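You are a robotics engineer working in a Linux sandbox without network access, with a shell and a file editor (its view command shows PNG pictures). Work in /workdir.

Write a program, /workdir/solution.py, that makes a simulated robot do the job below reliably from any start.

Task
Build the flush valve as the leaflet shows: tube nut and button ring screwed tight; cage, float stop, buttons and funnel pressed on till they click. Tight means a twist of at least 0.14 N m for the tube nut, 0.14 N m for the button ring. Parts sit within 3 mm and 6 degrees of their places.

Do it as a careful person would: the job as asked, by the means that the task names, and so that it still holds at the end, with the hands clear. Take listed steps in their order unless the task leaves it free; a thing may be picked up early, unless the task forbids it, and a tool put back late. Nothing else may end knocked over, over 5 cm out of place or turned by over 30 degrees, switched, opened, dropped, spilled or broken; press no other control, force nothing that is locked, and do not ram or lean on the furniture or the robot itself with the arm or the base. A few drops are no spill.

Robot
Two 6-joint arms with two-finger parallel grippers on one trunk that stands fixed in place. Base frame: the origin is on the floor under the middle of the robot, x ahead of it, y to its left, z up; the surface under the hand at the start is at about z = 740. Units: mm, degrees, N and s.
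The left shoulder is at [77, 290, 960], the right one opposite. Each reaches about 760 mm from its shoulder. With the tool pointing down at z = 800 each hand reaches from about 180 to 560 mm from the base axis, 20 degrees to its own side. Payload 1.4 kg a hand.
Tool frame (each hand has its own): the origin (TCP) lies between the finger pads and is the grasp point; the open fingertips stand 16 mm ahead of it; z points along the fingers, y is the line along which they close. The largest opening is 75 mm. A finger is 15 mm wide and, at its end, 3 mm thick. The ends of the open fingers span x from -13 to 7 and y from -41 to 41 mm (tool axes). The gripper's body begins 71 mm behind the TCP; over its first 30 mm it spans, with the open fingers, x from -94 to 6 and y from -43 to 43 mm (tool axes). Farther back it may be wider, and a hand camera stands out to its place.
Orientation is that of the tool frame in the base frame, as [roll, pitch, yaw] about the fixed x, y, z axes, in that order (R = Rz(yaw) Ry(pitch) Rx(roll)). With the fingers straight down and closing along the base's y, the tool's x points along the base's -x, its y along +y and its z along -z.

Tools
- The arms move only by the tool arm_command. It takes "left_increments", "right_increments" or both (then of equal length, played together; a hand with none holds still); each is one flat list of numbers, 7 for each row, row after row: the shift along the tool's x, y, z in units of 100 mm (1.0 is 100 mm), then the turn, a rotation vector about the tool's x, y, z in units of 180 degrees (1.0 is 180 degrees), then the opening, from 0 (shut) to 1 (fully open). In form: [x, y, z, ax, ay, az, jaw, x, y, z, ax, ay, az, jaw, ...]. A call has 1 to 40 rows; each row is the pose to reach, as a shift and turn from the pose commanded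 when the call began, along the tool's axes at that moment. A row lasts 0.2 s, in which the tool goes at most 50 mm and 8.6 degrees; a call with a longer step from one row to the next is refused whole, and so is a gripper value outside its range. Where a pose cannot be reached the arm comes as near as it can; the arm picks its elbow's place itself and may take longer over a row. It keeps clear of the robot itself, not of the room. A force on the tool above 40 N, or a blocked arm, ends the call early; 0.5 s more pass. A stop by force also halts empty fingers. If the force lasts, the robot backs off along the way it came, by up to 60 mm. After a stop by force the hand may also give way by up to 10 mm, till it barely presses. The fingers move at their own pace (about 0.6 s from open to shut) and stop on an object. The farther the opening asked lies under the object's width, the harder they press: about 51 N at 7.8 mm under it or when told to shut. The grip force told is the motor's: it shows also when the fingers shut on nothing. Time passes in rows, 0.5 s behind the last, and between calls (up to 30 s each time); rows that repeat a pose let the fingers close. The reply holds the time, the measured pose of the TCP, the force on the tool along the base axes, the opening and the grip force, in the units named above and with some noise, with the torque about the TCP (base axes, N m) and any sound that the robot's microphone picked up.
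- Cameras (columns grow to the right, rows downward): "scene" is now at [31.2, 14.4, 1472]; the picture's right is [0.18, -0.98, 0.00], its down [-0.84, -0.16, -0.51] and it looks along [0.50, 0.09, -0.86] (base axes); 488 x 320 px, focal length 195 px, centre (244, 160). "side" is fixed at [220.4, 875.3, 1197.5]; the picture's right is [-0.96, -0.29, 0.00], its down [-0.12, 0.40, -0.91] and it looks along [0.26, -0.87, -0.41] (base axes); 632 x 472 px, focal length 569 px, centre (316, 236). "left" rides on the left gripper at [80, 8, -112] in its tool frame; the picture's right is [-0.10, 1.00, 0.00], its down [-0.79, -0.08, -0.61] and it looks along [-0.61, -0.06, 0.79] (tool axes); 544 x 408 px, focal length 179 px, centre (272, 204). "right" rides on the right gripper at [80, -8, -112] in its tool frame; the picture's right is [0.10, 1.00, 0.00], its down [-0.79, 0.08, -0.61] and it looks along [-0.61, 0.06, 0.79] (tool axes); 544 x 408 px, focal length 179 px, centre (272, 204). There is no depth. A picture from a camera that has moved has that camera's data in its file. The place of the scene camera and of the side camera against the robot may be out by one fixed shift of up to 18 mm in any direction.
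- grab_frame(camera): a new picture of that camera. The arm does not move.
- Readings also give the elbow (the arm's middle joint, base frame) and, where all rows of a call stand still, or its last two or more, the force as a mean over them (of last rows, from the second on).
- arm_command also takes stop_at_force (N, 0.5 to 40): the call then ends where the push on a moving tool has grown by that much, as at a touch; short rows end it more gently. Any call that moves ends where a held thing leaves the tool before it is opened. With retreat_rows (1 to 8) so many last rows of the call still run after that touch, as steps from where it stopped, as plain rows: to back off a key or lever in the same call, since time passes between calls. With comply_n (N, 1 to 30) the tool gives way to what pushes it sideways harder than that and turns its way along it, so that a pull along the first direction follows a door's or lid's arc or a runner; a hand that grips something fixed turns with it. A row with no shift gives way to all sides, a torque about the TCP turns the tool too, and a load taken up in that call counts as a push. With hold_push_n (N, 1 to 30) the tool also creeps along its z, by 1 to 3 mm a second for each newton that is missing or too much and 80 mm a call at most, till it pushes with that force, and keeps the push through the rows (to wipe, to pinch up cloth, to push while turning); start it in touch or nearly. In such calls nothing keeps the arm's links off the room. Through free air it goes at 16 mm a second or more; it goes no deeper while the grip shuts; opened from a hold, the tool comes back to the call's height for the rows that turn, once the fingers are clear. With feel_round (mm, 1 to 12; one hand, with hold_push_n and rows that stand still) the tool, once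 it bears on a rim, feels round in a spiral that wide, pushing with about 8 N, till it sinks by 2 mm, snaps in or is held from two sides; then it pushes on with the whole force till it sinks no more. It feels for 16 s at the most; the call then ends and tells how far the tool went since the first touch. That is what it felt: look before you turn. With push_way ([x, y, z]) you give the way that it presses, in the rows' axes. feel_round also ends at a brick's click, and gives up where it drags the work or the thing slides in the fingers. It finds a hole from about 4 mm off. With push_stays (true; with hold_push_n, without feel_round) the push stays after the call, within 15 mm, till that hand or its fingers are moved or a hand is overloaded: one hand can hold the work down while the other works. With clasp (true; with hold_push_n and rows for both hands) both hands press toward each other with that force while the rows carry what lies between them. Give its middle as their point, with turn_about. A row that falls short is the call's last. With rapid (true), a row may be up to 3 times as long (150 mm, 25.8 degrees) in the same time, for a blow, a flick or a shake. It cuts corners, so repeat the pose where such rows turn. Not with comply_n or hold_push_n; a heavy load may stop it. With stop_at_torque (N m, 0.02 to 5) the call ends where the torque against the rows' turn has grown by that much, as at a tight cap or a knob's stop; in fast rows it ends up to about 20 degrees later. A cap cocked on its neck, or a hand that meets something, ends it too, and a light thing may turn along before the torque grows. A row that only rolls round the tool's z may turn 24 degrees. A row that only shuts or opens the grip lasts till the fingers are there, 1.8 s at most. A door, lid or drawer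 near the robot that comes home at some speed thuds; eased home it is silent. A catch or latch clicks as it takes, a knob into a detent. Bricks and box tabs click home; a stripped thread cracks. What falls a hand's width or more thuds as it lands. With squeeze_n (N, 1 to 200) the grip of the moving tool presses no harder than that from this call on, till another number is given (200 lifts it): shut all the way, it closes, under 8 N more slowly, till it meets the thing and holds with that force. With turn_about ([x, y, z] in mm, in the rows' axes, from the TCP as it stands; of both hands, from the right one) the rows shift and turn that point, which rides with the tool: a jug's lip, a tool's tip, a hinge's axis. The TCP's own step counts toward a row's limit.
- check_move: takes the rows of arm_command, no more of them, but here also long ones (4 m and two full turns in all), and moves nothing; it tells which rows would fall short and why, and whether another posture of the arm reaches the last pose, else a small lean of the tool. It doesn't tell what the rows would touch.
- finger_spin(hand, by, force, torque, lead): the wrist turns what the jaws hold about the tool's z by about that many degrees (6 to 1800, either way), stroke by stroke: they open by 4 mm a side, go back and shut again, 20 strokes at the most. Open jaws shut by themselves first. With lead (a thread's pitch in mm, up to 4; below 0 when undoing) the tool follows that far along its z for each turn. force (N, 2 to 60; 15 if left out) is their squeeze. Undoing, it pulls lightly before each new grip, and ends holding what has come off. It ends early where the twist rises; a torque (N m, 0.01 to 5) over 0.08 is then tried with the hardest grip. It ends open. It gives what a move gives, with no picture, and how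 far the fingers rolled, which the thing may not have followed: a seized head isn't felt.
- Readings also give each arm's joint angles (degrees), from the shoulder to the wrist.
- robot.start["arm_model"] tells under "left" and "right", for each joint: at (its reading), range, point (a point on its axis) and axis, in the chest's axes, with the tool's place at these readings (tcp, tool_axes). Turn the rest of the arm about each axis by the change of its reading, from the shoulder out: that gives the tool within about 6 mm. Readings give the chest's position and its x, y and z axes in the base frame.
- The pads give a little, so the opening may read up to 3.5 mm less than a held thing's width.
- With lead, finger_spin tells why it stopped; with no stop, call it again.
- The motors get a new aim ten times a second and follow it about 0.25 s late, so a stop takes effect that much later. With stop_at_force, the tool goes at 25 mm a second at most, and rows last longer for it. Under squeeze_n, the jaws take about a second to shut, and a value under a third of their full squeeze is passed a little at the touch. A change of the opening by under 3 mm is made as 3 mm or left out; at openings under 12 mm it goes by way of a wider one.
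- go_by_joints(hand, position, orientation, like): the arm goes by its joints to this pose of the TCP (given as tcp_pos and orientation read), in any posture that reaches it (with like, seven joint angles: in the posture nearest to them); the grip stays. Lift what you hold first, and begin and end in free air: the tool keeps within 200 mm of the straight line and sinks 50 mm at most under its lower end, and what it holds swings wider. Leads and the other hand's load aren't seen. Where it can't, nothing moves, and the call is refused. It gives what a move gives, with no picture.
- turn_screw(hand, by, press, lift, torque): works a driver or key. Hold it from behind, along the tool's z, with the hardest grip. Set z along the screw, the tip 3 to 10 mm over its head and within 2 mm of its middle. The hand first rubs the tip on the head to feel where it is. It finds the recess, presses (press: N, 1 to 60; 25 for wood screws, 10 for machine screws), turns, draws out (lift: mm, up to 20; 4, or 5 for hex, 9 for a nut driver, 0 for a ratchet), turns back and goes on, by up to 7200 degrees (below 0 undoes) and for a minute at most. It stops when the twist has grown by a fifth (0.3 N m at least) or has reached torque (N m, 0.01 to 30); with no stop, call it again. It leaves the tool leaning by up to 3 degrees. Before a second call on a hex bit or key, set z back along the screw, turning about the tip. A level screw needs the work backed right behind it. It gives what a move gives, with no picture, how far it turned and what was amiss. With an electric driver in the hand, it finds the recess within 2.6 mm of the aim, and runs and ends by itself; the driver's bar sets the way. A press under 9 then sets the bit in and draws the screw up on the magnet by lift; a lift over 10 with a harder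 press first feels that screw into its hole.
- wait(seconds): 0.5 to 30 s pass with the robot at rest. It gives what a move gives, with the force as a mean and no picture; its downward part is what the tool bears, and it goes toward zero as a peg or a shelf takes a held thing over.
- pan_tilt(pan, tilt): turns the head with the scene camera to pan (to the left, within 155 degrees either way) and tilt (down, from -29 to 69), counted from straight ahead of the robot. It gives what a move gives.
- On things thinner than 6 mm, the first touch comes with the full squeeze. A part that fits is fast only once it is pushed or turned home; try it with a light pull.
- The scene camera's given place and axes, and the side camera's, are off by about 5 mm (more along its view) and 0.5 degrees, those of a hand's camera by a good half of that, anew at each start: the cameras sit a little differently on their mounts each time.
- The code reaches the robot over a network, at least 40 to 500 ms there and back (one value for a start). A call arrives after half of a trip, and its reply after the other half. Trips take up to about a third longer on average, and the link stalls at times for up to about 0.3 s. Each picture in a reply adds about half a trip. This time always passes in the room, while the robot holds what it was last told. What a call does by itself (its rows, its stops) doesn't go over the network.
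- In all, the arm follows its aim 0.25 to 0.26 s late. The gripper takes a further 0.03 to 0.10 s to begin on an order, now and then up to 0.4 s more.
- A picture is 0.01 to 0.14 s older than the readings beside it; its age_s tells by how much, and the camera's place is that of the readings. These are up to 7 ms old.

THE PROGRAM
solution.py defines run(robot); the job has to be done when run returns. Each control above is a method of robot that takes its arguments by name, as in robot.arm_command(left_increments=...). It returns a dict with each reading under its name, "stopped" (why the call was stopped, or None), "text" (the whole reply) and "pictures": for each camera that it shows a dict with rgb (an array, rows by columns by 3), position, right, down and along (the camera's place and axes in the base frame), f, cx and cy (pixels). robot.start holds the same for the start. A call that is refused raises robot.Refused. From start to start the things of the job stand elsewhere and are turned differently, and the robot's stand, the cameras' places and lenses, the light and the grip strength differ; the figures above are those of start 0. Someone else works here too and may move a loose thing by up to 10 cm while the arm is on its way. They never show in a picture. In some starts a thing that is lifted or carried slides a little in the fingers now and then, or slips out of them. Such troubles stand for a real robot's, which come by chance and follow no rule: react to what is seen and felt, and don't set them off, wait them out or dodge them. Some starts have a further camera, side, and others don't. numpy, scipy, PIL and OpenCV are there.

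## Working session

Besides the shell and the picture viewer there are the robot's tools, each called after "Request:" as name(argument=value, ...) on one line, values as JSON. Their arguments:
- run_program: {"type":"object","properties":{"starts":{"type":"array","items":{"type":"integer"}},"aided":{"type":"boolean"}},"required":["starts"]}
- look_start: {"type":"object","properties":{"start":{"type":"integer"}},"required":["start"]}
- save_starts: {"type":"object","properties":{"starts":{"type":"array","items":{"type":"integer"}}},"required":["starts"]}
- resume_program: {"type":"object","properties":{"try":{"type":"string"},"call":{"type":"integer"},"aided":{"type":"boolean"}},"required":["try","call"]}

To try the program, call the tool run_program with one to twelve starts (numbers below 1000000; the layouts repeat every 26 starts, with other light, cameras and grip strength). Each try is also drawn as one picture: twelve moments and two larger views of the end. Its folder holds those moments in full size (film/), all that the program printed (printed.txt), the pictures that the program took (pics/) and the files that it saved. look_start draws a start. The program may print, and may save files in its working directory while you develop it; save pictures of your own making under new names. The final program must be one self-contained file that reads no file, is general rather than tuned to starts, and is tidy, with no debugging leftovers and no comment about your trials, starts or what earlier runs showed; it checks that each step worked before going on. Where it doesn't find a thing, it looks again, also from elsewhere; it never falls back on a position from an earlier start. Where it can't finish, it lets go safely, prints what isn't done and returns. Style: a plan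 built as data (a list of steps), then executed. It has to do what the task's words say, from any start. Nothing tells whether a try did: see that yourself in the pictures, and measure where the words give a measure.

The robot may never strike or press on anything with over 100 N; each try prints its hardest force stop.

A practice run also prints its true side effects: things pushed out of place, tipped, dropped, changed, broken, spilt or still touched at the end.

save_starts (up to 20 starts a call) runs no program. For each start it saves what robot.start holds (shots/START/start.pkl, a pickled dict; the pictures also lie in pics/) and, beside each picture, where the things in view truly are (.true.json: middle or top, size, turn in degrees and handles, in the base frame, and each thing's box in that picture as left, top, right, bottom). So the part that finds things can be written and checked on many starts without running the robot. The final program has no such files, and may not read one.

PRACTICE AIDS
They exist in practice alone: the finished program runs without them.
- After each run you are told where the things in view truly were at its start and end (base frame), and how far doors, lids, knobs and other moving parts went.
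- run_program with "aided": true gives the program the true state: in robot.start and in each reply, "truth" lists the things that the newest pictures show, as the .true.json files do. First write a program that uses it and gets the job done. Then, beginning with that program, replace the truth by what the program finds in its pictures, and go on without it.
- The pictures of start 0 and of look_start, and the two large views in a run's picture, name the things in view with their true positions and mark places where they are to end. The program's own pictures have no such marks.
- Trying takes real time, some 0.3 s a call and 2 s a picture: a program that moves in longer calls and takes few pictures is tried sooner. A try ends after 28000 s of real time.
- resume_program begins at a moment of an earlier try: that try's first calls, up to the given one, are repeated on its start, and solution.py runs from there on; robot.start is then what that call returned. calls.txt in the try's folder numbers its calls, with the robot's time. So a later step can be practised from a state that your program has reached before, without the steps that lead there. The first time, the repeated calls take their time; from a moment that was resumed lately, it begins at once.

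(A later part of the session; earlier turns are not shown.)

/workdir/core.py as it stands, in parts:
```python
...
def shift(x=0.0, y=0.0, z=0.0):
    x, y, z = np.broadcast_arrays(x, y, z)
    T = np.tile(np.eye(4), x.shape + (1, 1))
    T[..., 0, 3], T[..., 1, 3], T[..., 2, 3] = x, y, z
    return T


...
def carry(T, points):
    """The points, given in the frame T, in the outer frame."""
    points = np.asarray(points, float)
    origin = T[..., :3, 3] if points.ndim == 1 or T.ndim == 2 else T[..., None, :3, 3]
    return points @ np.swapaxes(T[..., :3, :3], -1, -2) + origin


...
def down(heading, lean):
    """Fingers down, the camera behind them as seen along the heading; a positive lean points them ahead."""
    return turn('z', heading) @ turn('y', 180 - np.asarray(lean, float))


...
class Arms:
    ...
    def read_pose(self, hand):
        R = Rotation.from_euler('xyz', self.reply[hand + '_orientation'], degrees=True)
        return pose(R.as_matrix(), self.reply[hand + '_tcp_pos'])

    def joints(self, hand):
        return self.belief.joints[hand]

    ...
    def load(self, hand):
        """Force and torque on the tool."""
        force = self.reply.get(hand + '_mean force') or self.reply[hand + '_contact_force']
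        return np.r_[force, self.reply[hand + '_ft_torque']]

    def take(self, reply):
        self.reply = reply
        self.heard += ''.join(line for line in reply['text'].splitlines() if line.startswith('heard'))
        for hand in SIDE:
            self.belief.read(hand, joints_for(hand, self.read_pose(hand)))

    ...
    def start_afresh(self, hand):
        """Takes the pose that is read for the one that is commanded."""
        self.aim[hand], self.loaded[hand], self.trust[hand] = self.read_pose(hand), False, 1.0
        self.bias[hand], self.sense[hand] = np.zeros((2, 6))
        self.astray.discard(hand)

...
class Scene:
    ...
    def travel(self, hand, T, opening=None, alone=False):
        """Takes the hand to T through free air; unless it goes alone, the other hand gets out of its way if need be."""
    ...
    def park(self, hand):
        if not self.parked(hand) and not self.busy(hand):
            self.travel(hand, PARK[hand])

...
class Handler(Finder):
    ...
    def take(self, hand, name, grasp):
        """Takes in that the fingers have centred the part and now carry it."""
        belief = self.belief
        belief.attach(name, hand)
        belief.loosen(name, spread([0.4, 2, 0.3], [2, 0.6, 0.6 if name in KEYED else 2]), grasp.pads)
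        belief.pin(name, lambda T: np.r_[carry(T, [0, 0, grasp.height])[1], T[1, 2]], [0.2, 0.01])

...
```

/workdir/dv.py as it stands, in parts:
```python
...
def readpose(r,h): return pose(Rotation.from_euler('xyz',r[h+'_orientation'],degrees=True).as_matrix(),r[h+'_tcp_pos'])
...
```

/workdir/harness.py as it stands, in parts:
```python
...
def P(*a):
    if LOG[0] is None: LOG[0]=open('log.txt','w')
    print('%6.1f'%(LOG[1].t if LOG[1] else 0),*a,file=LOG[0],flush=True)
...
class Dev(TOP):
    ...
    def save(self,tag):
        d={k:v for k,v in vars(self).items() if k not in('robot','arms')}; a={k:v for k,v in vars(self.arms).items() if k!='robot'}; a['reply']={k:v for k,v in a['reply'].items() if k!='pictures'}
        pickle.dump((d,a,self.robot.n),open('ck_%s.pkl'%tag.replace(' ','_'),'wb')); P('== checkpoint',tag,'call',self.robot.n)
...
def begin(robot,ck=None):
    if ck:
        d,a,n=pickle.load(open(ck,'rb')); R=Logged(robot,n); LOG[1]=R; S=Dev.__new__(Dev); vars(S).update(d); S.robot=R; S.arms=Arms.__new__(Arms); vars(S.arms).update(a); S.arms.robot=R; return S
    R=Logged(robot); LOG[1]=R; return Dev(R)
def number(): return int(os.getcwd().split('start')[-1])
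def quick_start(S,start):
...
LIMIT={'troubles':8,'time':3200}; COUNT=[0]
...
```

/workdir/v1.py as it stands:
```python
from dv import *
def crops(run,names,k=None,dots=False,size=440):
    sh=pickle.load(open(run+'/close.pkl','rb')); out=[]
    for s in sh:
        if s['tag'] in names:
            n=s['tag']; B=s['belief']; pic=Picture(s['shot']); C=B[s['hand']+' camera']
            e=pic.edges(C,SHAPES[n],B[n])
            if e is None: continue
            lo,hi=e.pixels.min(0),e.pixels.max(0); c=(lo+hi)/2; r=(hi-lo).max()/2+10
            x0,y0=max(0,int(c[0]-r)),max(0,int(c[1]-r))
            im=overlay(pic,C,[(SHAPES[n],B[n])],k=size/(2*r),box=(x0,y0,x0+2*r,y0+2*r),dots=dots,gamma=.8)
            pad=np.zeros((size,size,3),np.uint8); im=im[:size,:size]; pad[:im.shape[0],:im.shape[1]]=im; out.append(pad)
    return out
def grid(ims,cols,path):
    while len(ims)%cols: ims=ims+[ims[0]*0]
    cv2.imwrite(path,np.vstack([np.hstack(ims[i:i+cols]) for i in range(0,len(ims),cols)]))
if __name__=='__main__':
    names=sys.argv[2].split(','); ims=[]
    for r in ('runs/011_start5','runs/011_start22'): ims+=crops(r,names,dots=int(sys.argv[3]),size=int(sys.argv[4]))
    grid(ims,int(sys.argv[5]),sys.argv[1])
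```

```bash
cd /workdir && cp sol_v3.py solution.py && awk '$1>=1028 && $1<=1125' runs/050_start172/log.txt | grep -v "  look \|FOUND" | cut -c1-250 | head -150
```

```text
1028.2     #21 arm r rows 19  478.3 -366.8 876.2 F -3 -0 -0 M 0.01 -0.03 0.00 jaw 66.4 0.1  
1028.2        cover T(689,-370,740;yaw -77 tilt 0) moved [0. 0. 0.]  | foot T(332,52,740;yaw 94 tilt 0)
1028.2        cover T(644,-412,740;yaw 51 tilt 0) moved [  1.6 -16.5  -0. ]  | foot T(332,52,740;yaw 94 tilt 0)
1028.2   unsure cover:0.0
1028.2 > travel right T(451,-369,869;yaw -75 tilt 179)
1031.3     #24 arm r rows 3  441.1 -363.8 876.8 F -3 -1 -1 M 0.04 -0.02 0.04 jaw 66.4 0.1  
1031.3        cover T(644,-412,740;yaw 51 tilt 0) moved [ 0.2 -0.   0. ]  | foot T(332,52,740;yaw 94 tilt 0)
1031.3        cover T(645,-412,740;yaw 51 tilt 0) moved [ 0.3 -0.  -0. ]  | foot T(332,52,740;yaw 94 tilt 0)
1031.3   unsure cover:0.0
1031.3 > travel right T(465,-316,869;yaw -90 tilt 179)
1034.9     #27 arm r rows 5  457.6 -306.9 876.8 F -2 0 -0 M 0.02 -0.02 0.02 jaw 66.4 0.0  
1034.9        cover T(645,-412,740;yaw 51 tilt 0) moved [ 0. -0.  0.]  | foot T(332,52,740;yaw 94 tilt 0)
1034.9        cover T(659,-392,740;yaw -123 tilt 0) moved [16.   1.4  0. ]  | foot T(332,52,740;yaw 94 tilt 0)
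1034.9   unsure cover:0.0
1034.9 > travel right T(529,-299,842;yaw -105 tilt 179)
1038.1     #30 arm r rows 5  520.5 -288.0 849.8 F -3 -1 -0 M 0.01 -0.05 0.03 jaw 66.4 0.1  
1038.1        cover T(659,-392,740;yaw -123 tilt 0) moved [ 0.2  0.4 -0. ]  | foot T(332,52,740;yaw 94 tilt 0)
1038.1        cover T(642,-394,740;yaw -40 tilt 0) moved [-1.1  1.3  0. ]  | foot T(332,52,740;yaw 94 tilt 0)
1038.1   unsure cover:0.7
1038.1 > travel right T(465,-363,883;yaw -90 tilt 166)
1041.8     #33 arm r rows 5  455.2 -356.2 887.5 F 2 0 -3 M -0.02 -0.04 -0.01 jaw 66.4 0.0  
1041.8        cover T(641,-394,740;yaw -40 tilt 0) moved [-0.2  0.   0. ]  | foot T(332,52,740;yaw 94 tilt 0)
1041.8        cover T(641,-394,740;yaw -40 tilt 0) moved [-0.1  0.   0. ]  | foot T(332,52,740;yaw 94 tilt 0)
1041.8   unsure 
1041.8 < search None cpu 6.3
1041.8 > mount cover
1041.8 > fetch cover .
1041.8 > next_move cover ((None,.)) ()
1041.8 < next_move (right,G(h18.5 l25),15.00,None,True) cpu 0.3
1041.8 > seize right cover G(h18.5 l25) 15.00
1041.8 > travel right T(638,-392,801;yaw 155 tilt 155) 56
1045.7     #36 arm r rows 1 {'squeeze_n': 200} 455.6 -355.8 887.1 F 1 -0 -1 M -0.03 0.03 0.00 jaw 56.3 0.2  
1050.0     #37 arm r rows 18  630.0 -385.5 808.2 F 11 -2 -1 M 0.05 0.14 0.05 jaw 56.3 0.1  
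1050.0        cover T(641,-394,740;yaw -40 tilt 0) moved [ 0.  0. -0.]  | foot T(332,52,740;yaw 94 tilt 0)
1052.1     #40 arm r rows 4  636.8 -390.1 796.7 F -7 1 0 M 0.04 -0.08 0.03 jaw 56.3 0.0  
1052.1 > close_on right cover G(h18.5 l25) 15.00 35
1053.5     #41 arm r rows 4  633.6 -388.6 774.0 F -3 0 1 M 0.01 0.00 0.01 jaw 56.3 0.0  
1053.5        cover T(641,-394,740;yaw -40 tilt 0) moved [ 0. -0. -0.]  | foot T(332,52,740;yaw 94 tilt 0)
1055.1     #43 arm r rows 3  635.1 -389.6 773.0 F -4 1 2 M 0.03 -0.05 -0.01 jaw 56.3 0.2  
1055.1        cover T(641,-394,740;yaw -40 tilt 0) moved [ 0. -0. -0.]  | foot T(332,52,740;yaw 94 tilt 0)
1056.9     #45 arm r rows 3  632.0 -390.3 767.5 F -4 0 -0 M 0.03 -0.02 0.03 jaw 56.3 0.0  
1056.9        cover T(641,-394,740;yaw -40 tilt 0) moved [ 0. -0.  0.]  | foot T(332,52,740;yaw 94 tilt 0)
1056.9 PRINT Trouble: the right hand does not get round the cover
1056.9 > free_hands cover
1056.9 > search cover
1056.9 > mount cover
1056.9 > fetch cover .
1056.9 > next_move cover ((None,.)) ()
1056.9 < next_move (right,G(h18.5 l35),-15.00,None,True) cpu 0.1
1056.9 > seize right cover G(h18.5 l35) -15.00
1056.9 > travel right T(638,-389,801;yaw 125 tilt 145) 56
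1059.2     #47 arm r rows 3  623.2 -388.8 787.2 F -1 -0 -1 M 0.03 -0.10 0.07 jaw 56.3 0.1  
1060.0     #48 arm r rows 1 {'squeeze_n': 200} 623.2 -388.8 787.0 F -0 -0 -1 M -0.01 -0.02 0.01 jaw 56.3 0.1  
1062.2     #49 arm r rows 7  630.2 -385.3 807.0 F -12 1 -0 M -0.08 -0.12 0.00 jaw 56.3 0.1  
1062.2        cover T(641,-394,740;yaw -40 tilt 0) moved [ 0. -0. -0.]  | foot T(332,52,740;yaw 94 tilt 0)
1064.4     #52 arm r rows 4  643.4 -388.8 796.2 F -4 -0 0 M -0.01 -0.04 0.03 jaw 56.3 0.0  
1064.4 > close_on right cover G(h18.5 l35) -15.00 35
1065.9     #53 arm r rows 4  641.2 -387.5 778.4 F -1 -0 0 M 0.00 0.00 0.00 jaw 56.3 0.0  
1065.9        cover T(641,-394,740;yaw -40 tilt 0) moved [ 0. -0. -0.]  | foot T(332,52,740;yaw 94 tilt 0)
1067.4     #55 arm r rows 2  641.6 -389.2 779.1 F 13 -1 0 M 0.08 0.09 0.04 jaw 56.3 0.0  
1067.4        cover T(641,-394,740;yaw -40 tilt 0) moved [ 0. -0.  0.]  | foot T(332,52,740;yaw 94 tilt 0)
1069.2     #58 arm r rows 2  641.3 -389.1 778.5 F 1 0 1 M 0.06 0.02 0.03 jaw 56.3 0.3  
1069.2        cover T(641,-394,740;yaw -40 tilt 0) moved [-0. -0. -0.]  | foot T(332,52,740;yaw 94 tilt 0)
1070.7     #60 arm r rows 2  640.5 -389.6 778.4 F 4 0 1 M 0.05 -0.02 0.04 jaw 56.3 0.0  
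1070.7        cover T(641,-394,740;yaw -40 tilt 0) moved [-0. -0. -0.]  | foot T(332,52,740;yaw 94 tilt 0)
1072.2     #62 arm r rows 2  639.5 -390.0 778.0 F -2 -0 2 M -0.01 -0.04 0.01 jaw 56.3 0.7  
1072.2        cover T(641,-394,740;yaw -40 tilt 0) moved [-0.  0. -0.]  | foot T(332,52,740;yaw 94 tilt 0)
1073.7     #64 arm r rows 2  639.7 -390.4 778.0 F -1 1 1 M 0.02 -0.04 0.02 jaw 56.3 0.0  
1073.7        cover T(641,-394,740;yaw -40 tilt 0) moved [ 0. -0. -0.]  | foot T(332,52,740;yaw 94 tilt 0)
1073.7 PRINT Trouble: the right hand does not get round the cover
1073.7 > free_hands cover
1073.7 > park left
1073.7 > park right
1073.7 > travel right T(200,-450,1000;yaw 160 tilt 180)
1075.6     #66 arm r rows 3  627.6 -389.8 792.6 F -10 1 0 M 0.01 -0.15 -0.06 jaw 56.3 0.0  
1079.3     #67 arm r rows 15  184.5 -450.8 1010.6 F 2 -2 1 M -0.03 0.03 -0.02 jaw 56.3 0.2  
1079.3 > search cover
1079.3 > mount cover
1079.3 > fetch cover .
1079.3 > next_move cover ((None,.)) ()
1079.3 < next_move (right,G(h18.5 l30),45.00,None,True) cpu 0.1
1079.3 > seize right cover G(h18.5 l30) 45.00
1079.3 > travel right T(636,-394,801;yaw -175 tilt 150) 56
1080.7     #68 arm r rows 1 {'squeeze_n': 200} 184.5 -450.8 1010.5 F 1 -1 1 M -0.03 -0.01 0.02 jaw 56.3 0.0  
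1084.4     #69 arm r rows 15  627.3 -387.6 808.4 F -3 0 0 M -0.04 0.03 0.03 jaw 56.3 0.0  
1084.4        cover T(641,-394,740;yaw -40 tilt 0) moved [-0.  0. -0.]  | foot T(332,52,740;yaw 94 tilt 0)
1086.2     #71 arm r rows 4  640.1 -396.6 795.6 F -3 1 0 M 0.02 0.00 -0.02 jaw 56.3 0.0  
1086.2 > close_on right cover G(h18.5 l30) 45.00 35
1087.7     #72 arm r rows 4  638.1 -395.8 776.7 F -2 -0 2 M -0.01 0.02 0.01 jaw 56.3 0.1  
1087.7        cover T(641,-394,740;yaw -40 tilt 0) moved [ 0. -0.  0.]  | foot T(332,52,740;yaw 94 tilt 0)
1089.4     #75 arm r rows 2  639.1 -399.9 777.2 F 2 -1 1 M -0.01 0.07 -0.01 jaw 56.3 0.0  
1089.4        cover T(641,-394,740;yaw -40 tilt 0) moved [ 0. -0.  0.]  | foot T(332,52,740;yaw 94 tilt 0)
1090.8     #77 arm r rows 2  639.0 -399.7 779.0 F 3 -1 -0 M 0.01 0.02 0.05 jaw 56.3 0.0  
1090.8        cover T(641,-394,740;yaw -40 tilt 0) moved [-0.  0.  0.]  | foot T(332,52,740;yaw 94 tilt 0)
1092.8     #80 arm r rows 1 {'squeeze_n': 35} 639.7 -400.1 778.6 F 3 -0 -0 M -0.01 0.08 -0.03 jaw 43.0 32.8  
1095.9     #81 arm r rows 4  636.2 -400.2 805.2 F -2 1 0 M -0.01 0.01 0.00 jaw 0.0 0.1 stopped in row 4 (right hand): the held thing left the tool; the commanded pose is now the measured one 
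1095.9 PRINT Trouble: stopped in row 4 (right hand): the held thing left the tool; the commanded pose is now the measured one
1095.9 > free_hands cover
1096.8     #82 arm r rows 1 {'squeeze_n': 35} 636.3 -400.1 805.5 F -1 0 -0 M 0.01 0.02 -0.01 jaw 0.0 0.1  
1097.7     #83 arm r rows 1 {'squeeze_n': 2.5} 636.3 -400.1 805.5 F -1 0 0 M 0.03 0.00 -0.02 jaw 0.0 0.1  
1097.7 > lose cover
1098.9     #84 arm r rows 3  636.2 -399.7 805.3 F 4 -1 0 M 0.03 0.03 -0.04 jaw 0.0 0.0  
1100.2     #85 arm r rows 1 {'squeeze_n': 200} 636.0 -399.5 805.0 F -4 1 -0 M -0.02 -0.02 0.05 jaw 51.7 0.1  
1101.7     #86 arm r rows 4  634.2 -398.8 839.3 F -0 1 -1 M -0.02 -0.06 0.02 jaw 51.7 0.2  
1101.7 > park left
1101.7 > park right
1101.7 > travel right T(200,-450,1000;yaw 160 tilt 180)
1105.4     #87 arm r rows 15  191.2 -451.7 1002.4 F 2 -4 2 M -0.02 -0.07 0.08 jaw 51.7 0.0  
1105.4 > search cover
1105.4 > travel right T(540,-234,842;yaw -135 tilt 179)
1109.4     #88 arm r rows 15  543.0 -230.3 848.3 F 10 2 0 M 0.03 0.07 0.01 jaw 51.7 0.0  
1109.4        cover T(621,-399,740;yaw -50 tilt 0) moved [ 0.4 -0.2 -0. ]  | foot T(332,52,740;yaw 94 tilt 0)
1109.4   unsure cover:0.3
1109.4 > travel right T(441,-372,883;yaw -90 tilt 166)
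1113.3     #91 arm r rows 9  444.1 -369.7 887.4 F 3 -1 2 M 0.00 0.06 0.00 jaw 51.7 0.1  
1113.3        cover T(621,-399,740;yaw -50 tilt 0) moved [ 0.2 -0.3 -0. ]  | foot T(332,52,740;yaw 94 tilt 0)
1113.3        cover T(621,-400,740;yaw -50 tilt 0) moved [-0.  -0.1 -0. ]  | foot T(332,52,740;yaw 94 tilt 0)
1113.3   unsure cover:0.6
1113.3 > travel right T(505,-256,869;yaw -120 tilt 179)
1116.7     #94 arm r rows 7  508.0 -253.8 873.6 F -4 -1 -1 M 0.05 -0.04 0.05 jaw 51.7 0.0  
1116.7        cover T(621,-400,740;yaw -50 tilt 0) moved [-0.  -0.1  0. ]  | foot T(332,52,740;yaw 94 tilt 0)
1116.7        cover T(621,-400,740;yaw -50 tilt 0) moved [ 0.  -0.1  0. ]  | foot T(332,52,740;yaw 94 tilt 0)
1116.7   unsure cover:1.1
1116.7 > travel right T(565,-331,842;yaw -120 tilt 179)
1120.0     #97 arm r rows 5  564.7 -326.5 844.4 F -10 -0 -2 M 0.00 -0.08 0.01 jaw 51.7 0.1  
1120.0        cover T(621,-400,740;yaw -50 tilt 0) moved [ 0.2 -0.2 -0. ]  | foot T(332,52,740;yaw 94 tilt 0)
1120.0        cover T(621,-400,740;yaw -50 tilt 0) moved [ 0.  -0.1  0. ]  | foot T(332,53,740;yaw 94 tilt 0)
1120.0   unsure 
1120.0 < search None cpu 4.7
1120.0 > mount cover
1120.0 > fetch cover .
1120.0 > next_move cover ((None,.)) ()
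1120.0 < next_move (right,G(h18.5 l40),0.00,None,True) cpu 0.1
1120.0 > seize right cover G(h18.5 l40) 0.00
1120.0 > travel right T(617,-395,801;yaw 130 tilt 140) 56
1123.6     #100 arm r rows 1 {'squeeze_n': 200} 566.3 -326.6 847.2 F -3 0 -1 M 0.01 0.00 0.00 jaw 55.7 0.1  
```

```bash
cd /workdir && head -30 ov.py | cut -c1-220; awk '$1>=1049 && $1<=1096' runs/050_start172/log.txt | grep "  look " | cut -c1-120; ls runs/050_start172/ov | sed -n 1,60p | tr '\n' ' '
```

```text
"""ov.py run calls [dots] [size] [radius px] [focus]: crops of looks with the belief drawn in"""
from harness import *
from v1 import grid
def crop(run,n,dots=1,size=400,rad_=None,focus=None):
    d=pickle.load(open('/workdir/runs/%s/ov/%04d.pkl'%(run,n),'rb')); B=d['after']; pic=Picture(d['shot']); C=B[d['hand']+' camera']; f=focus or d['focus']
    items=[(SHAPES[k],B[k]) for k in SHAPES if k in B]
    if f in B and rad_!=0:
        X=carry(inv(C)@B[f],SHAPES[f].middle); c=pic.project(X); r=rad_ or max(30,1.4*SHAPES[f].radius*pic.focal/X[2])
    else: c=np.array([272,204]); r=272
    x0,y0=[int(np.clip(c[i]-r,0,max(0,pic.extent[i]-2*r))) for i in (0,1)]
    im=overlay(pic,C,items,k=size/(2*r),box=(x0,y0,x0+2*r,y0+2*r),dots=dots,gamma=.8)
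    pad=np.zeros((size,size,3),np.uint8); im=im[:size,:size]; pad[:im.shape[0],:im.shape[1]]=im
    cv2.putText(pad,'%d%s'%(n,d['hand'][0]),(4,18),0,.6,(0,255,255),2); return pad
if __name__=='__main__':
    a=sys.argv; ims=[crop(a[1],int(n),*[int(v) for v in a[3:6]],*a[6:]) for n in a[2].split(',')]
    size=ims[0].shape[0]; grid(ims,min(len(ims),1600//size),'/workdir/v/a.png')
1050.0   look r #39 coer:80 blem:87 grem:79 cpu 0.1
1053.5   look r #42 coer:72 blem:82 grem:68 cpu 0.1
1055.1   look r #44 coer:66 blem:82 grem:74 cpu 0.2
1056.9   look r #46 coer:67 blem:83 grem:68 cpu 0.4
1062.2   look r #51 coer:78 bung:5 blem:81 grem:80 cpu 0.2
1065.9   look r #54 coer:65 blem:78 grem:41 cpu 0.2
1067.4   look r #57 coer:57 blem:67 grem:28 cpu 0.2
1069.2   look r #59 coer:64 blem:85 grem:37 cpu 0.2
1070.7   look r #61 coer:64 blem:82 grem:45 cpu 0.2
1072.2   look r #63 coer:63 blem:82 grem:46 cpu 0.2
1073.7   look r #65 coer:64 blem:83 grem:50 cpu 0.2
1084.4   look r #70 coer:74 blem:87 grem:84 cpu 0.1
1087.7   look r #74 coer:78 blem:84 grem:78 cpu 0.1
1089.4   look r #76 coer:76 blem:75 grem:74 cpu 0.1
1090.8   look r #79 coer:75 blem:79 grem:75 cpu 0.1
0010.pkl 0012.pkl 0016.pkl 0019.pkl 0023.pkl 0026.pkl 0029.pkl 0032.pkl 0035.pkl 0039.pkl 0042.pkl 0044.pkl 0046.pkl 0051.pkl 0054.pkl 0057.pkl 0059.pkl 0061.pkl 0063.pkl 0065.pkl 0070.pkl 0074.pkl 0076.pkl 0079.pkl 0090.pkl 0093.pkl 0096.pkl 0099.pkl 0102.pkl 0105.pkl 0107.pkl 0109.pkl 0112.pkl 0115.pkl 0117.pkl 0121.pkl 0126.pkl 0131.pkl 0136.pkl 0140.pkl 0148.pkl 0152.pkl 0156.pkl 0158.pkl 0160.pkl 0163.pkl 0169.pkl 0171.pkl 0176.pkl 0181.pkl 0186.pkl 0191.pkl 0198.pkl 0203.pkl 0206.pkl 0215.pkl 0217.pkl 0219.pkl 0221.pkl 0230.pkl 
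```

```bash
cd /workdir && python3 ov.py 050_start172 39,42,44,46,51,54,57,65,70,74,76,79 1 320 62 cover && python3 - <<'E'
import sys; sys.path.insert(0,'/workdir')
from harness import *
for n in (39,42,44,46,51,54,57,59,61,63,65,70,74,76,79,105,107,109):
    d=pickle.load(open('/workdir/runs/050_start172/ov/%04d.pkl'%n,'rb')); o=[]
    for B in (d['before'],d['after']): o.append((carry(B['right'],[PAD_X,0,12.5])-B['cover'][:3,3]).round(1))
    print(n,*o,'q',B.joints['right'].round(1),'cam',B.local['right camera'][:3,3].round(1))
E
```

```text
39 [-10.2   5.2  47.8] [-10.5   5.7  49.1] q [-7.  65.1 45.4 43.8 99.3 15.8] cam [  77.1  -10.4 -109.5]
42 [-6.8  2.2 15.7] [-7.6  3.  16. ] q [-7.1 69.3 44.8 40.4 99.8 15. ] cam [  77.2  -10.5 -109.5]
44 [-6.1  1.7 15.1] [-6.5  2.9 14.8] q [-7.3 69.6 44.4 40.2 99.6 15.2] cam [  77.2  -10.6 -109.5]
46 [-9.6  2.3  9.3] [-13.3   4.9   9.4] q [ -7.3  70.5  43.7  41.  100.   15.3] cam [  77.2  -10.7 -109.5]
51 [-11.6   4.8  50.9] [-12.    5.2  51.4] q [ -3.3  62.1  52.7  39.6 119.   48.3] cam [  77.2  -10.8 -109.5]
54 [-1.7  0.7 19.8] [-2.6  1.4 18.9] q [ -3.3  67.   50.8  35.5 119.5  46.5] cam [  77.2  -10.9 -109.5]
57 [-2.6 -0.3 18.9] [-2.6  0.6 18.2] q [ -3.5  67.3  50.3  36.1 119.4  47. ] cam [  77.2  -11.1 -109.5]
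59 [-2.8  0.7 18.7] [-2.7  1.2 18.7] q [ -3.5  67.2  50.3  36.1 119.6  46.8] cam [  77.2  -11.1 -109.4]
61 [-3.4  0.8 18.6] [-3.2  1.2 18.7] q [ -3.5  67.2  50.4  36.1 119.6  46.8] cam [  77.2  -11.2 -109.4]
63 [-4.1  0.7 18.4] [-3.8  1.4 18.7] q [ -3.6  67.3  50.   36.8 119.4  47.3] cam [  77.2  -11.2 -109.4]
65 [-3.4  0.9 18.6] [-3.5  1.2 18.8] q [ -3.6  67.4  49.9  36.7 119.4  46.7] cam [  77.2  -11.2 -109.4]
70 [-13.3   7.6  50.9] [-12.6   9.4  51.1] q [ -9.4  58.1  60.1  31.1  84.6 -12.6] cam [  77.2  -11.2 -109.3]
74 [-2.2  1.1 19.4] [-2.1  3.9 19.3] q [ -9.6  63.4  57.4  27.8  85.5 -14.2] cam [  77.2  -11.2 -109.3]
76 [-1.1 -0.6 19.5] [-1.2  0.8 19.1] q [ -9.9  63.6  56.9  27.8  85.6 -14.7] cam [  77.2  -11.2 -109.4]
79 [-1.2  0.8 19.9] [-1.   0.9 20. ] q [ -9.9  63.8  56.3  28.5  85.7 -14.5] cam [  77.2  -11.1 -109.4]
105 [ 0.8  0.2 23.7] [ 1.8 -0.1 24.5] q [ -3.4  56.5  72.8  17.8 120.3  37.7] cam [  77.   -11.2 -109.3]
107 [ 0.9  0.4 23.6] [ 0.3 -0.5 23.6] q [ -3.2  56.6  72.9  17.8 120.8  37.7] cam [  77.   -11.2 -109.3]
109 [-0.7 -0.2 20.2] [-0.   0.5 20. ] q [ -3.4  56.6  73.7  16.9 120.1  37.5] cam [  77.   -11.2 -109.3]
```

View /workdir/v/a.png

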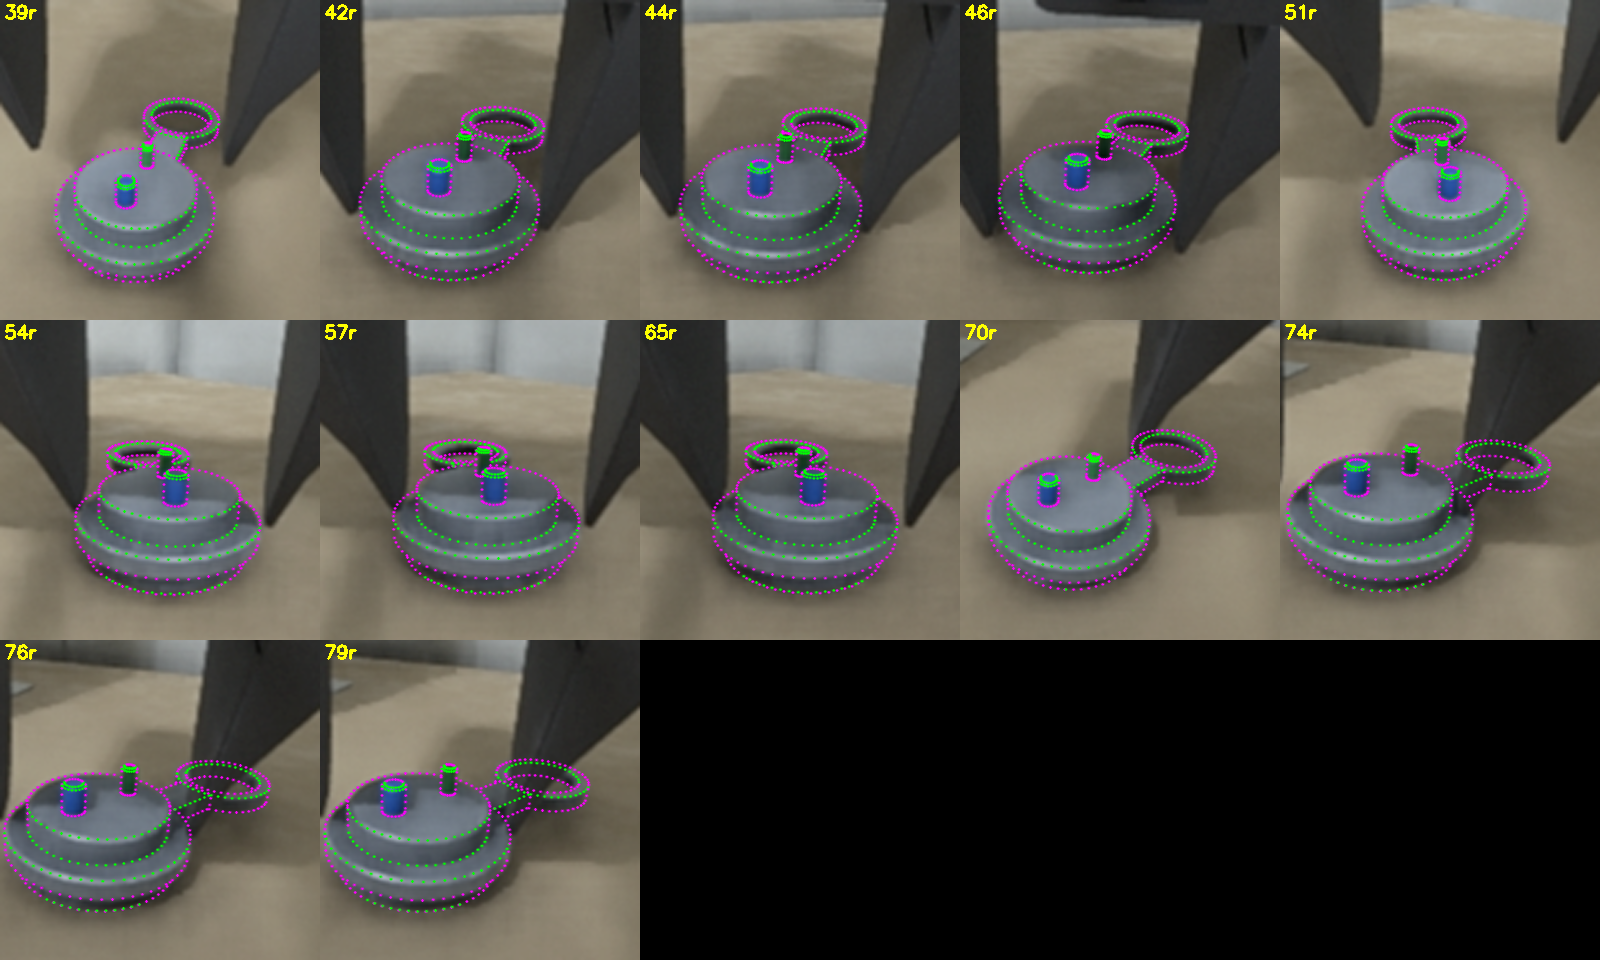

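```bash
cd /workdir && grep -n "out of reach\|stopped in" runs/050_start172/log.txt | cut -c1-260; python3 - <<'E'
import sys; sys.path.insert(0,'/workdir')
from harness import *
for f in sorted(glob.glob('/workdir/runs/050_start172/ck_*.pkl'))+sorted(glob.glob('/workdir/runs/03[678]_start*/ck_cover.pkl')):
    d,a,n=pickle.load(open(f,'rb'))
    print(f[14:],*[(h[0],(a['aim'][h]-readpose(a['reply'],h))[:3,3].round(1),a['bias'][h].round(1)) for h in SIDE])
E
grep -h "out of reach" runs/03[5-9]*/log.txt | wc -l
```

```text
5:1001.0     #5 arm r rows 15  373.5 -505.1 979.0 F 5 -3 2 M -0.09 -0.08 -0.01 jaw 66.4 0.1  right hand out of reach, approached as far as the arm can: row 10 (row 10: joint 4 at its end (1 is at the shoulder); short by 20.0 mm and 2.0 degrees)
156:1095.9     #81 arm r rows 4  636.2 -400.2 805.2 F -2 1 0 M -0.01 0.01 0.00 jaw 0.0 0.1 stopped in row 4 (right hand): the held thing left the tool; the commanded pose is now the measured one 
157:1095.9 PRINT Trouble: stopped in row 4 (right hand): the held thing left the tool; the commanded pose is now the measured one
505:1451.7     #302 arm l rows 28 {'stop_at_torque': 0.1} 334.9 46.4 884.7 F 2 -2 0 M -0.03 0.04 -0.03 jaw 54.0 54.4 stopped in row 5 (left hand): the torque grew by the amount asked; the commanded pose is now the measured one 
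0
  File "<stdin>", line 4, in <module>
AttributeError: Can't get attribute 'Refused' on <module '__main__' from '<stdin>'>
```

```bash
cd /workdir && python3 - <<'E'
import sys; sys.path.insert(0,'/workdir')
from harness import *
class Refused(Exception): pass
import __main__; __main__.Refused=Refused
for f in sorted(glob.glob('/workdir/runs/050_start172/ck_*.pkl'))+sorted(glob.glob('/workdir/runs/03[678]_start*/ck_cover.pkl')):
    try: d,a,n=pickle.load(open(f,'rb'))
    except Exception as e: print(f,repr(e)[:80]); continue
    print(f[14:],*[(h[0],(a['aim'][h]-readpose(a['reply'],h))[:3,3].round(1),a['bias'][h].round(1)) for h in SIDE])
E
grep -l "out of reach" runs/0*/log.txt | wc -l; grep -c "out of reach" runs/0[23]*/log.txt | grep -v ":0" | tail; sed -n 1,12p runs/050_start172/log.txt | cut -c1-200
```

```text
050_start172/ck_button_ring.pkl ('l', array([ 0.2, -0.9,  7.7]), array([ 0. ,  0. , -0.2,  0.2, -0.1, -0. ])) ('r', array([-0.8, -0.4,  0.6]), array([ 0. , -0.5,  0.3,  0. ,  0. , -0. ]))
050_start172/ck_cover.pkl ('l', array([-0.5, -0.5,  3.6]), array([0., 0., 0., 0., 0., 0.])) ('r', array([0.1, 1.5, 4.6]), array([ 0. , -0.3,  0.1, -0.8, -0.1,  0.2]))
050_start172/ck_small_button.pkl ('l', array([-1.7, -1.5,  2.9]), array([ 0.1, -0.2, -0.2,  0.4, -0.2, -0. ])) ('r', array([-1.2,  0.5,  6.4]), array([ 0.1, -0.3,  0.2,  0.2, -0.2,  0. ]))
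037_start112/ck_cover.pkl ('l', array([ 0.5, -0.1,  1.7]), array([-0. , -0.3,  0.6, -0.7,  0.4,  0.4])) ('r', array([ 1.7, -2.9, -5.7]), array([-0.3,  0.1,  0.6, -0.9, -0.3, -0. ]))
037_start114/ck_cover.pkl ('l', array([-1.3,  0.9, -3.7]), array([ 0.1,  0.3,  0.1, -0.2, -0.4, -0. ])) ('r', array([ 2. , -1.5,  5.3]), array([-0.2, -0.2, -0.3, -0.3,  0.3,  0.3]))
038_start118/ck_cover.pkl ('l', array([-2.4,  0.2, -5.4]), array([ 0.4,  0.7,  0.2,  0.4, -1. ,  0.6])) ('r', array([ 2.2, -1.4,  0.9]), array([-0.1, -0.3,  0.8, -1.3,  0.7, -0.2]))
038_start119/ck_cover.pkl ('l', array([-1.2,  0.1, -3.8]), array([-0. , -0.3,  0.9, -0.6, -0.5,  0.2])) ('r', array([-0.2,  3.2,  1.1]), array([ 0. ,  0.6, -0.9,  0.2, -0.5, -0.2]))
038_start120/ck_cover.pkl ('l', array([ 1.4, -0.8, -6.9]), array([-0. ,  0.8, -0.2, -0.4, -0.3,  0.2])) ('r', array([ 0.6, -1.8,  4.4]), array([-0.3, -0.4,  0.9, -0.7, -0.4, -0.2]))
038_start122/ck_cover.pkl ('l', array([ 3.5, -1.3, -2.1]), array([ 0. ,  1. , -1.4,  1. ,  0.4,  0.3])) ('r', array([ 2. , -1.8, -1. ]), array([-0.2,  0.2,  0.1, -0.6,  0.3,  0.3]))
17
runs/023_start19/log.txt:1
runs/023_start22/log.txt:63
runs/023_start25/log.txt:51
runs/023_start7/log.txt:5
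runs/023_start8/log.txt:6
runs/027_start25/log.txt:1
runs/027_start7/log.txt:1
runs/030_start67/log.txt:2
runs/032_start90/log.txt:1
runs/033_start59/log.txt:2
 995.5     #1 arm r rows 1 {'squeeze_n': 200} 679.0 -358.7 761.3 F -8 1 13 M 0.42 -0.41 0.15 jaw 66.1 0.1  
 997.8     #3 arm r rows 7  628.9 -357.0 771.1 F 3 1 1 M -0.03 -0.04 -0.06 jaw 66.4 0.2  
 997.8 > park right
 997.8 > travel right T(200,-450,1000;yaw 160 tilt 180)
1001.0     #5 arm r rows 15  373.5 -505.1 979.0 F 5 -3 2 M -0.09 -0.08 -0.01 jaw 66.4 0.1  right hand out of reach, approached as far as the arm can: row 10 (row 10: joint 4 at its end (1 is at the sh
1001.0 > park right
1001.0 > travel right T(200,-450,1000;yaw 160 tilt 180)
1003.1     #6 arm r rows 7  192.8 -447.5 1007.9 F 2 -0 1 M 0.03 0.06 -0.02 jaw 66.4 0.1  
1003.1 > park right
1003.1 > park left
1003.1 > park left
1003.1 > travel left T(300,280,940;yaw 170 tilt 180)
```

```bash
cd /workdir; cat > exp_far.py <<'E'
import sys; sys.path.insert(0,'/workdir')
from harness import *
def run(robot):
    S=begin(robot); B=S.belief; A=S.arms; LIMIT.update(troubles=9,time=900)
    try:
        quick_start(S,number()%26)
        for h in SIDE:
            s=SIDE[h]; T=shift(560,290*s,900)@down(0,25); out=[]
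            for k in range(2):
                S.park(h); S.travel(h,T); out.append((A.aim[h]-A.read_pose(h))[:3,3].round(1))
                if k==0:
                    S.park(h); r=A.reply; R=A.read_pose(h); t0=r['time_s']
                    new=S.robot.go_by_joints(hand=h,position=r[h+'_tcp_pos'],orientation=r[h+'_orientation'],like=r[h+'_joint angles'])
                    A.start_afresh(h); A.take(new)
                    builtins.print(h,'anchor moved',(A.read_pose(h)-R)[:3,3].round(1),'%.1fs'%(new['time_s']-t0),new['stopped'],len(new['pictures']))
            builtins.print(h,'aim less read, before and after',*out); S.park(h)
    except Exception: S.save('fail'); P(traceback.format_exc()); print(traceback.format_exc()[-300:])
E
cp exp_far.py solution.py
```

```text
(no output)
```

Request:
run_program(starts=[172,146,152], aided=true)

```text
start 172: the program ran to its end; ended at 55 s after 24 calls; force stops 0; side effects: none; picture: runs/051_start172/film.png
truly, at the start (base frame, mm): valve foot middle [566.0, -59.0, 790.0], turned -91.0 degrees; valve seal middle [313.0, -8.0, 747.0], turned 174.0 degrees; valve piston middle [601.0, 108.0, 774.0], turned 168.0 degrees; ring float middle [472.0, 128.0, 755.0], turned 70.0 degrees; overflow tube middle [635.0, -242.0, 807.0], turned -76.0 degrees; side float middle [394.0, 307.0, 754.0], turned -145.0 degrees; valve cover middle [695.0, -396.0, 755.0], turned -77.0 degrees; tube nut middle [429.0, -210.0, 747.0], turned 8.0 degrees; valve cage middle [504.0, 239.0, 768.0], turned 173.0 degrees; float stop middle [405.0, 407.0, 748.0], turned -131.0 degrees; button ring middle [436.0, -465.0, 747.0], turned 136.0 degrees; large flush button middle [389.0, -344.0, 749.0], turned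 149.0 degrees; small flush button middle [475.0, -356.0, 747.0], turned -177.0 degrees; overflow funnel middle [463.0, -289.0, 753.0], turned 127.0 degrees
truly, at the end (base frame, mm): valve foot middle [566.0, -59.0, 790.0], turned -91.0 degrees; valve seal middle [313.0, -8.0, 747.0], turned 174.0 degrees; valve piston middle [601.0, 108.0, 774.0], turned 168.0 degrees; ring float middle [472.0, 128.0, 755.0], turned 70.0 degrees; overflow tube middle [635.0, -242.0, 807.0], turned -76.0 degrees; side float middle [394.0, 307.0, 754.0], turned -145.0 degrees; valve cover middle [695.0, -396.0, 755.0], turned -77.0 degrees; tube nut middle [429.0, -210.0, 747.0], turned 8.0 degrees; valve cage middle [504.0, 239.0, 768.0], turned 173.0 degrees; float stop middle [405.0, 407.0, 748.0], turned -131.0 degrees; button ring middle [436.0, -465.0, 747.0], turned 136.0 degrees; large flush button middle [389.0, -344.0, 749.0], turned 149.0 degrees; small flush button middle [475.0, -356.0, 747.0], turned -177.0 degrees; overflow funnel middle [463.0, -289.0, 753.0], turned 127.0 degrees
left anchor moved [ 0.3  0.2 -0.1] 0.9s None 0
left aim less read, before and after [ 3.4 -2.2 -0.6] [ 0.7 -2.9 -1.6]
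right anchor moved [ 0.9  0.  -0.4] 0.9s None 0
right aim less read, before and after [ 2.2  0.3 -1.8] [ 4.1 -0.6 -0.1]

start 146: the program ran to its end; ended at 57 s after 25 calls; force stops 0; side effects: none; picture: runs/051_start146/film.png
truly, at the start (base frame, mm): valve foot middle [566.0, -59.0, 790.0], turned -91.0 degrees; valve seal middle [313.0, -8.0, 747.0], turned 174.0 degrees; valve piston middle [601.0, 108.0, 774.0], turned 168.0 degrees; ring float middle [472.0, 128.0, 755.0], turned 70.0 degrees; overflow tube middle [635.0, -242.0, 807.0], turned -76.0 degrees; side float middle [394.0, 307.0, 754.0], turned -145.0 degrees; valve cover middle [695.0, -396.0, 755.0], turned -77.0 degrees; tube nut middle [429.0, -210.0, 747.0], turned 8.0 degrees; valve cage middle [504.0, 239.0, 768.0], turned 173.0 degrees; float stop middle [405.0, 407.0, 748.0], turned -131.0 degrees; button ring middle [436.0, -465.0, 747.0], turned 136.0 degrees; large flush button middle [389.0, -344.0, 749.0], turned 149.0 degrees; small flush button middle [475.0, -356.0, 747.0], turned -177.0 degrees; overflow funnel middle [463.0, -289.0, 753.0], turned 127.0 degrees
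truly, at the end (base frame, mm): valve foot middle [566.0, -59.0, 790.0], turned -91.0 degrees; valve seal middle [313.0, -8.0, 747.0], turned 174.0 degrees; valve piston middle [601.0, 108.0, 774.0], turned 168.0 degrees; ring float middle [472.0, 128.0, 755.0], turned 70.0 degrees; overflow tube middle [635.0, -242.0, 807.0], turned -76.0 degrees; side float middle [394.0, 307.0, 754.0], turned -145.0 degrees; valve cover middle [695.0, -396.0, 755.0], turned -77.0 degrees; tube nut middle [429.0, -210.0, 747.0], turned 8.0 degrees; valve cage middle [504.0, 239.0, 768.0], turned 173.0 degrees; float stop middle [405.0, 407.0, 748.0], turned -131.0 degrees; button ring middle [436.0, -465.0, 747.0], turned 136.0 degrees; large flush button middle [389.0, -344.0, 749.0], turned 149.0 degrees; small flush button middle [475.0, -356.0, 747.0], turned -177.0 degrees; overflow funnel middle [463.0, -289.0, 753.0], turned 127.0 degrees
left anchor moved [0.3 0.2 0. ] 0.9s None 0
left aim less read, before and after [ 1.6 -1.5 -2.8] [ 2.7 -0.8 -1.7]
right anchor moved [ 0.2 -0.1 -0.2] 0.9s None 0
right aim less read, before and after [ 3.3 -0.4 -0.5] [-0.1  0.8 -1.4]

start 152: the program ran to its end; ended at 55 s after 25 calls; force stops 0; side effects: none; picture: runs/051_start152/film.png
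truly, at the start (base frame, mm): valve foot middle [401.0, 263.0, 790.0], turned -68.0 degrees; valve seal middle [547.0, 265.0, 747.0], turned 16.0 degrees; valve piston middle [627.0, 259.0, 774.0], turned -148.0 degrees; ring float middle [576.0, 396.0, 755.0], turned 17.0 degrees; overflow tube middle [518.0, -11.0, 807.0], turned -69.0 degrees; side float middle [559.0, 464.0, 754.0], turned -34.0 degrees; valve cover middle [517.0, -334.0, 755.0], turned -76.0 degrees; tube nut middle [550.0, 76.0, 747.0], turned -71.0 degrees; valve cage middle [734.0, 363.0, 768.0], turned 157.0 degrees; float stop middle [406.0, 403.0, 748.0], turned -173.0 degrees; button ring middle [439.0, -138.0, 747.0], turned 153.0 degrees; large flush button middle [446.0, 58.0, 749.0], turned 40.0 degrees; small flush button middle [504.0, -187.0, 747.0], turned -176.0 degrees; overflow funnel middle [666.0, 140.0, 753.0], turned -106.0 degrees
truly, at the end (base frame, mm): valve foot middle [401.0, 263.0, 790.0], turned -68.0 degrees; valve seal middle [547.0, 265.0, 747.0], turned 16.0 degrees; valve piston middle [627.0, 259.0, 774.0], turned -148.0 degrees; ring float middle [576.0, 396.0, 755.0], turned 17.0 degrees; overflow tube middle [518.0, -11.0, 807.0], turned -69.0 degrees; side float middle [559.0, 464.0, 754.0], turned -34.0 degrees; valve cover middle [517.0, -334.0, 755.0], turned -76.0 degrees; tube nut middle [550.0, 76.0, 747.0], turned -71.0 degrees; valve cage middle [734.0, 363.0, 768.0], turned 157.0 degrees; float stop middle [406.0, 403.0, 748.0], turned -173.0 degrees; button ring middle [439.0, -138.0, 747.0], turned 153.0 degrees; large flush button middle [446.0, 58.0, 749.0], turned 40.0 degrees; small flush button middle [504.0, -187.0, 747.0],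 turned -176.0 degrees; overflow funnel middle [666.0, 140.0, 753.0], turned -106.0 degrees
left anchor moved [ 1.5  0.3 -0.2] 0.9s None 0
left aim less read, before and after [1.2 1.  0.2] [ 2.8  0.1 -0.4]
right anchor moved [ 0.3  0.  -0.1] 0.9s None 0
right aim less read, before and after [ 2.7 -0.2  1.3] [ 2.   3.2 -3.3]
```

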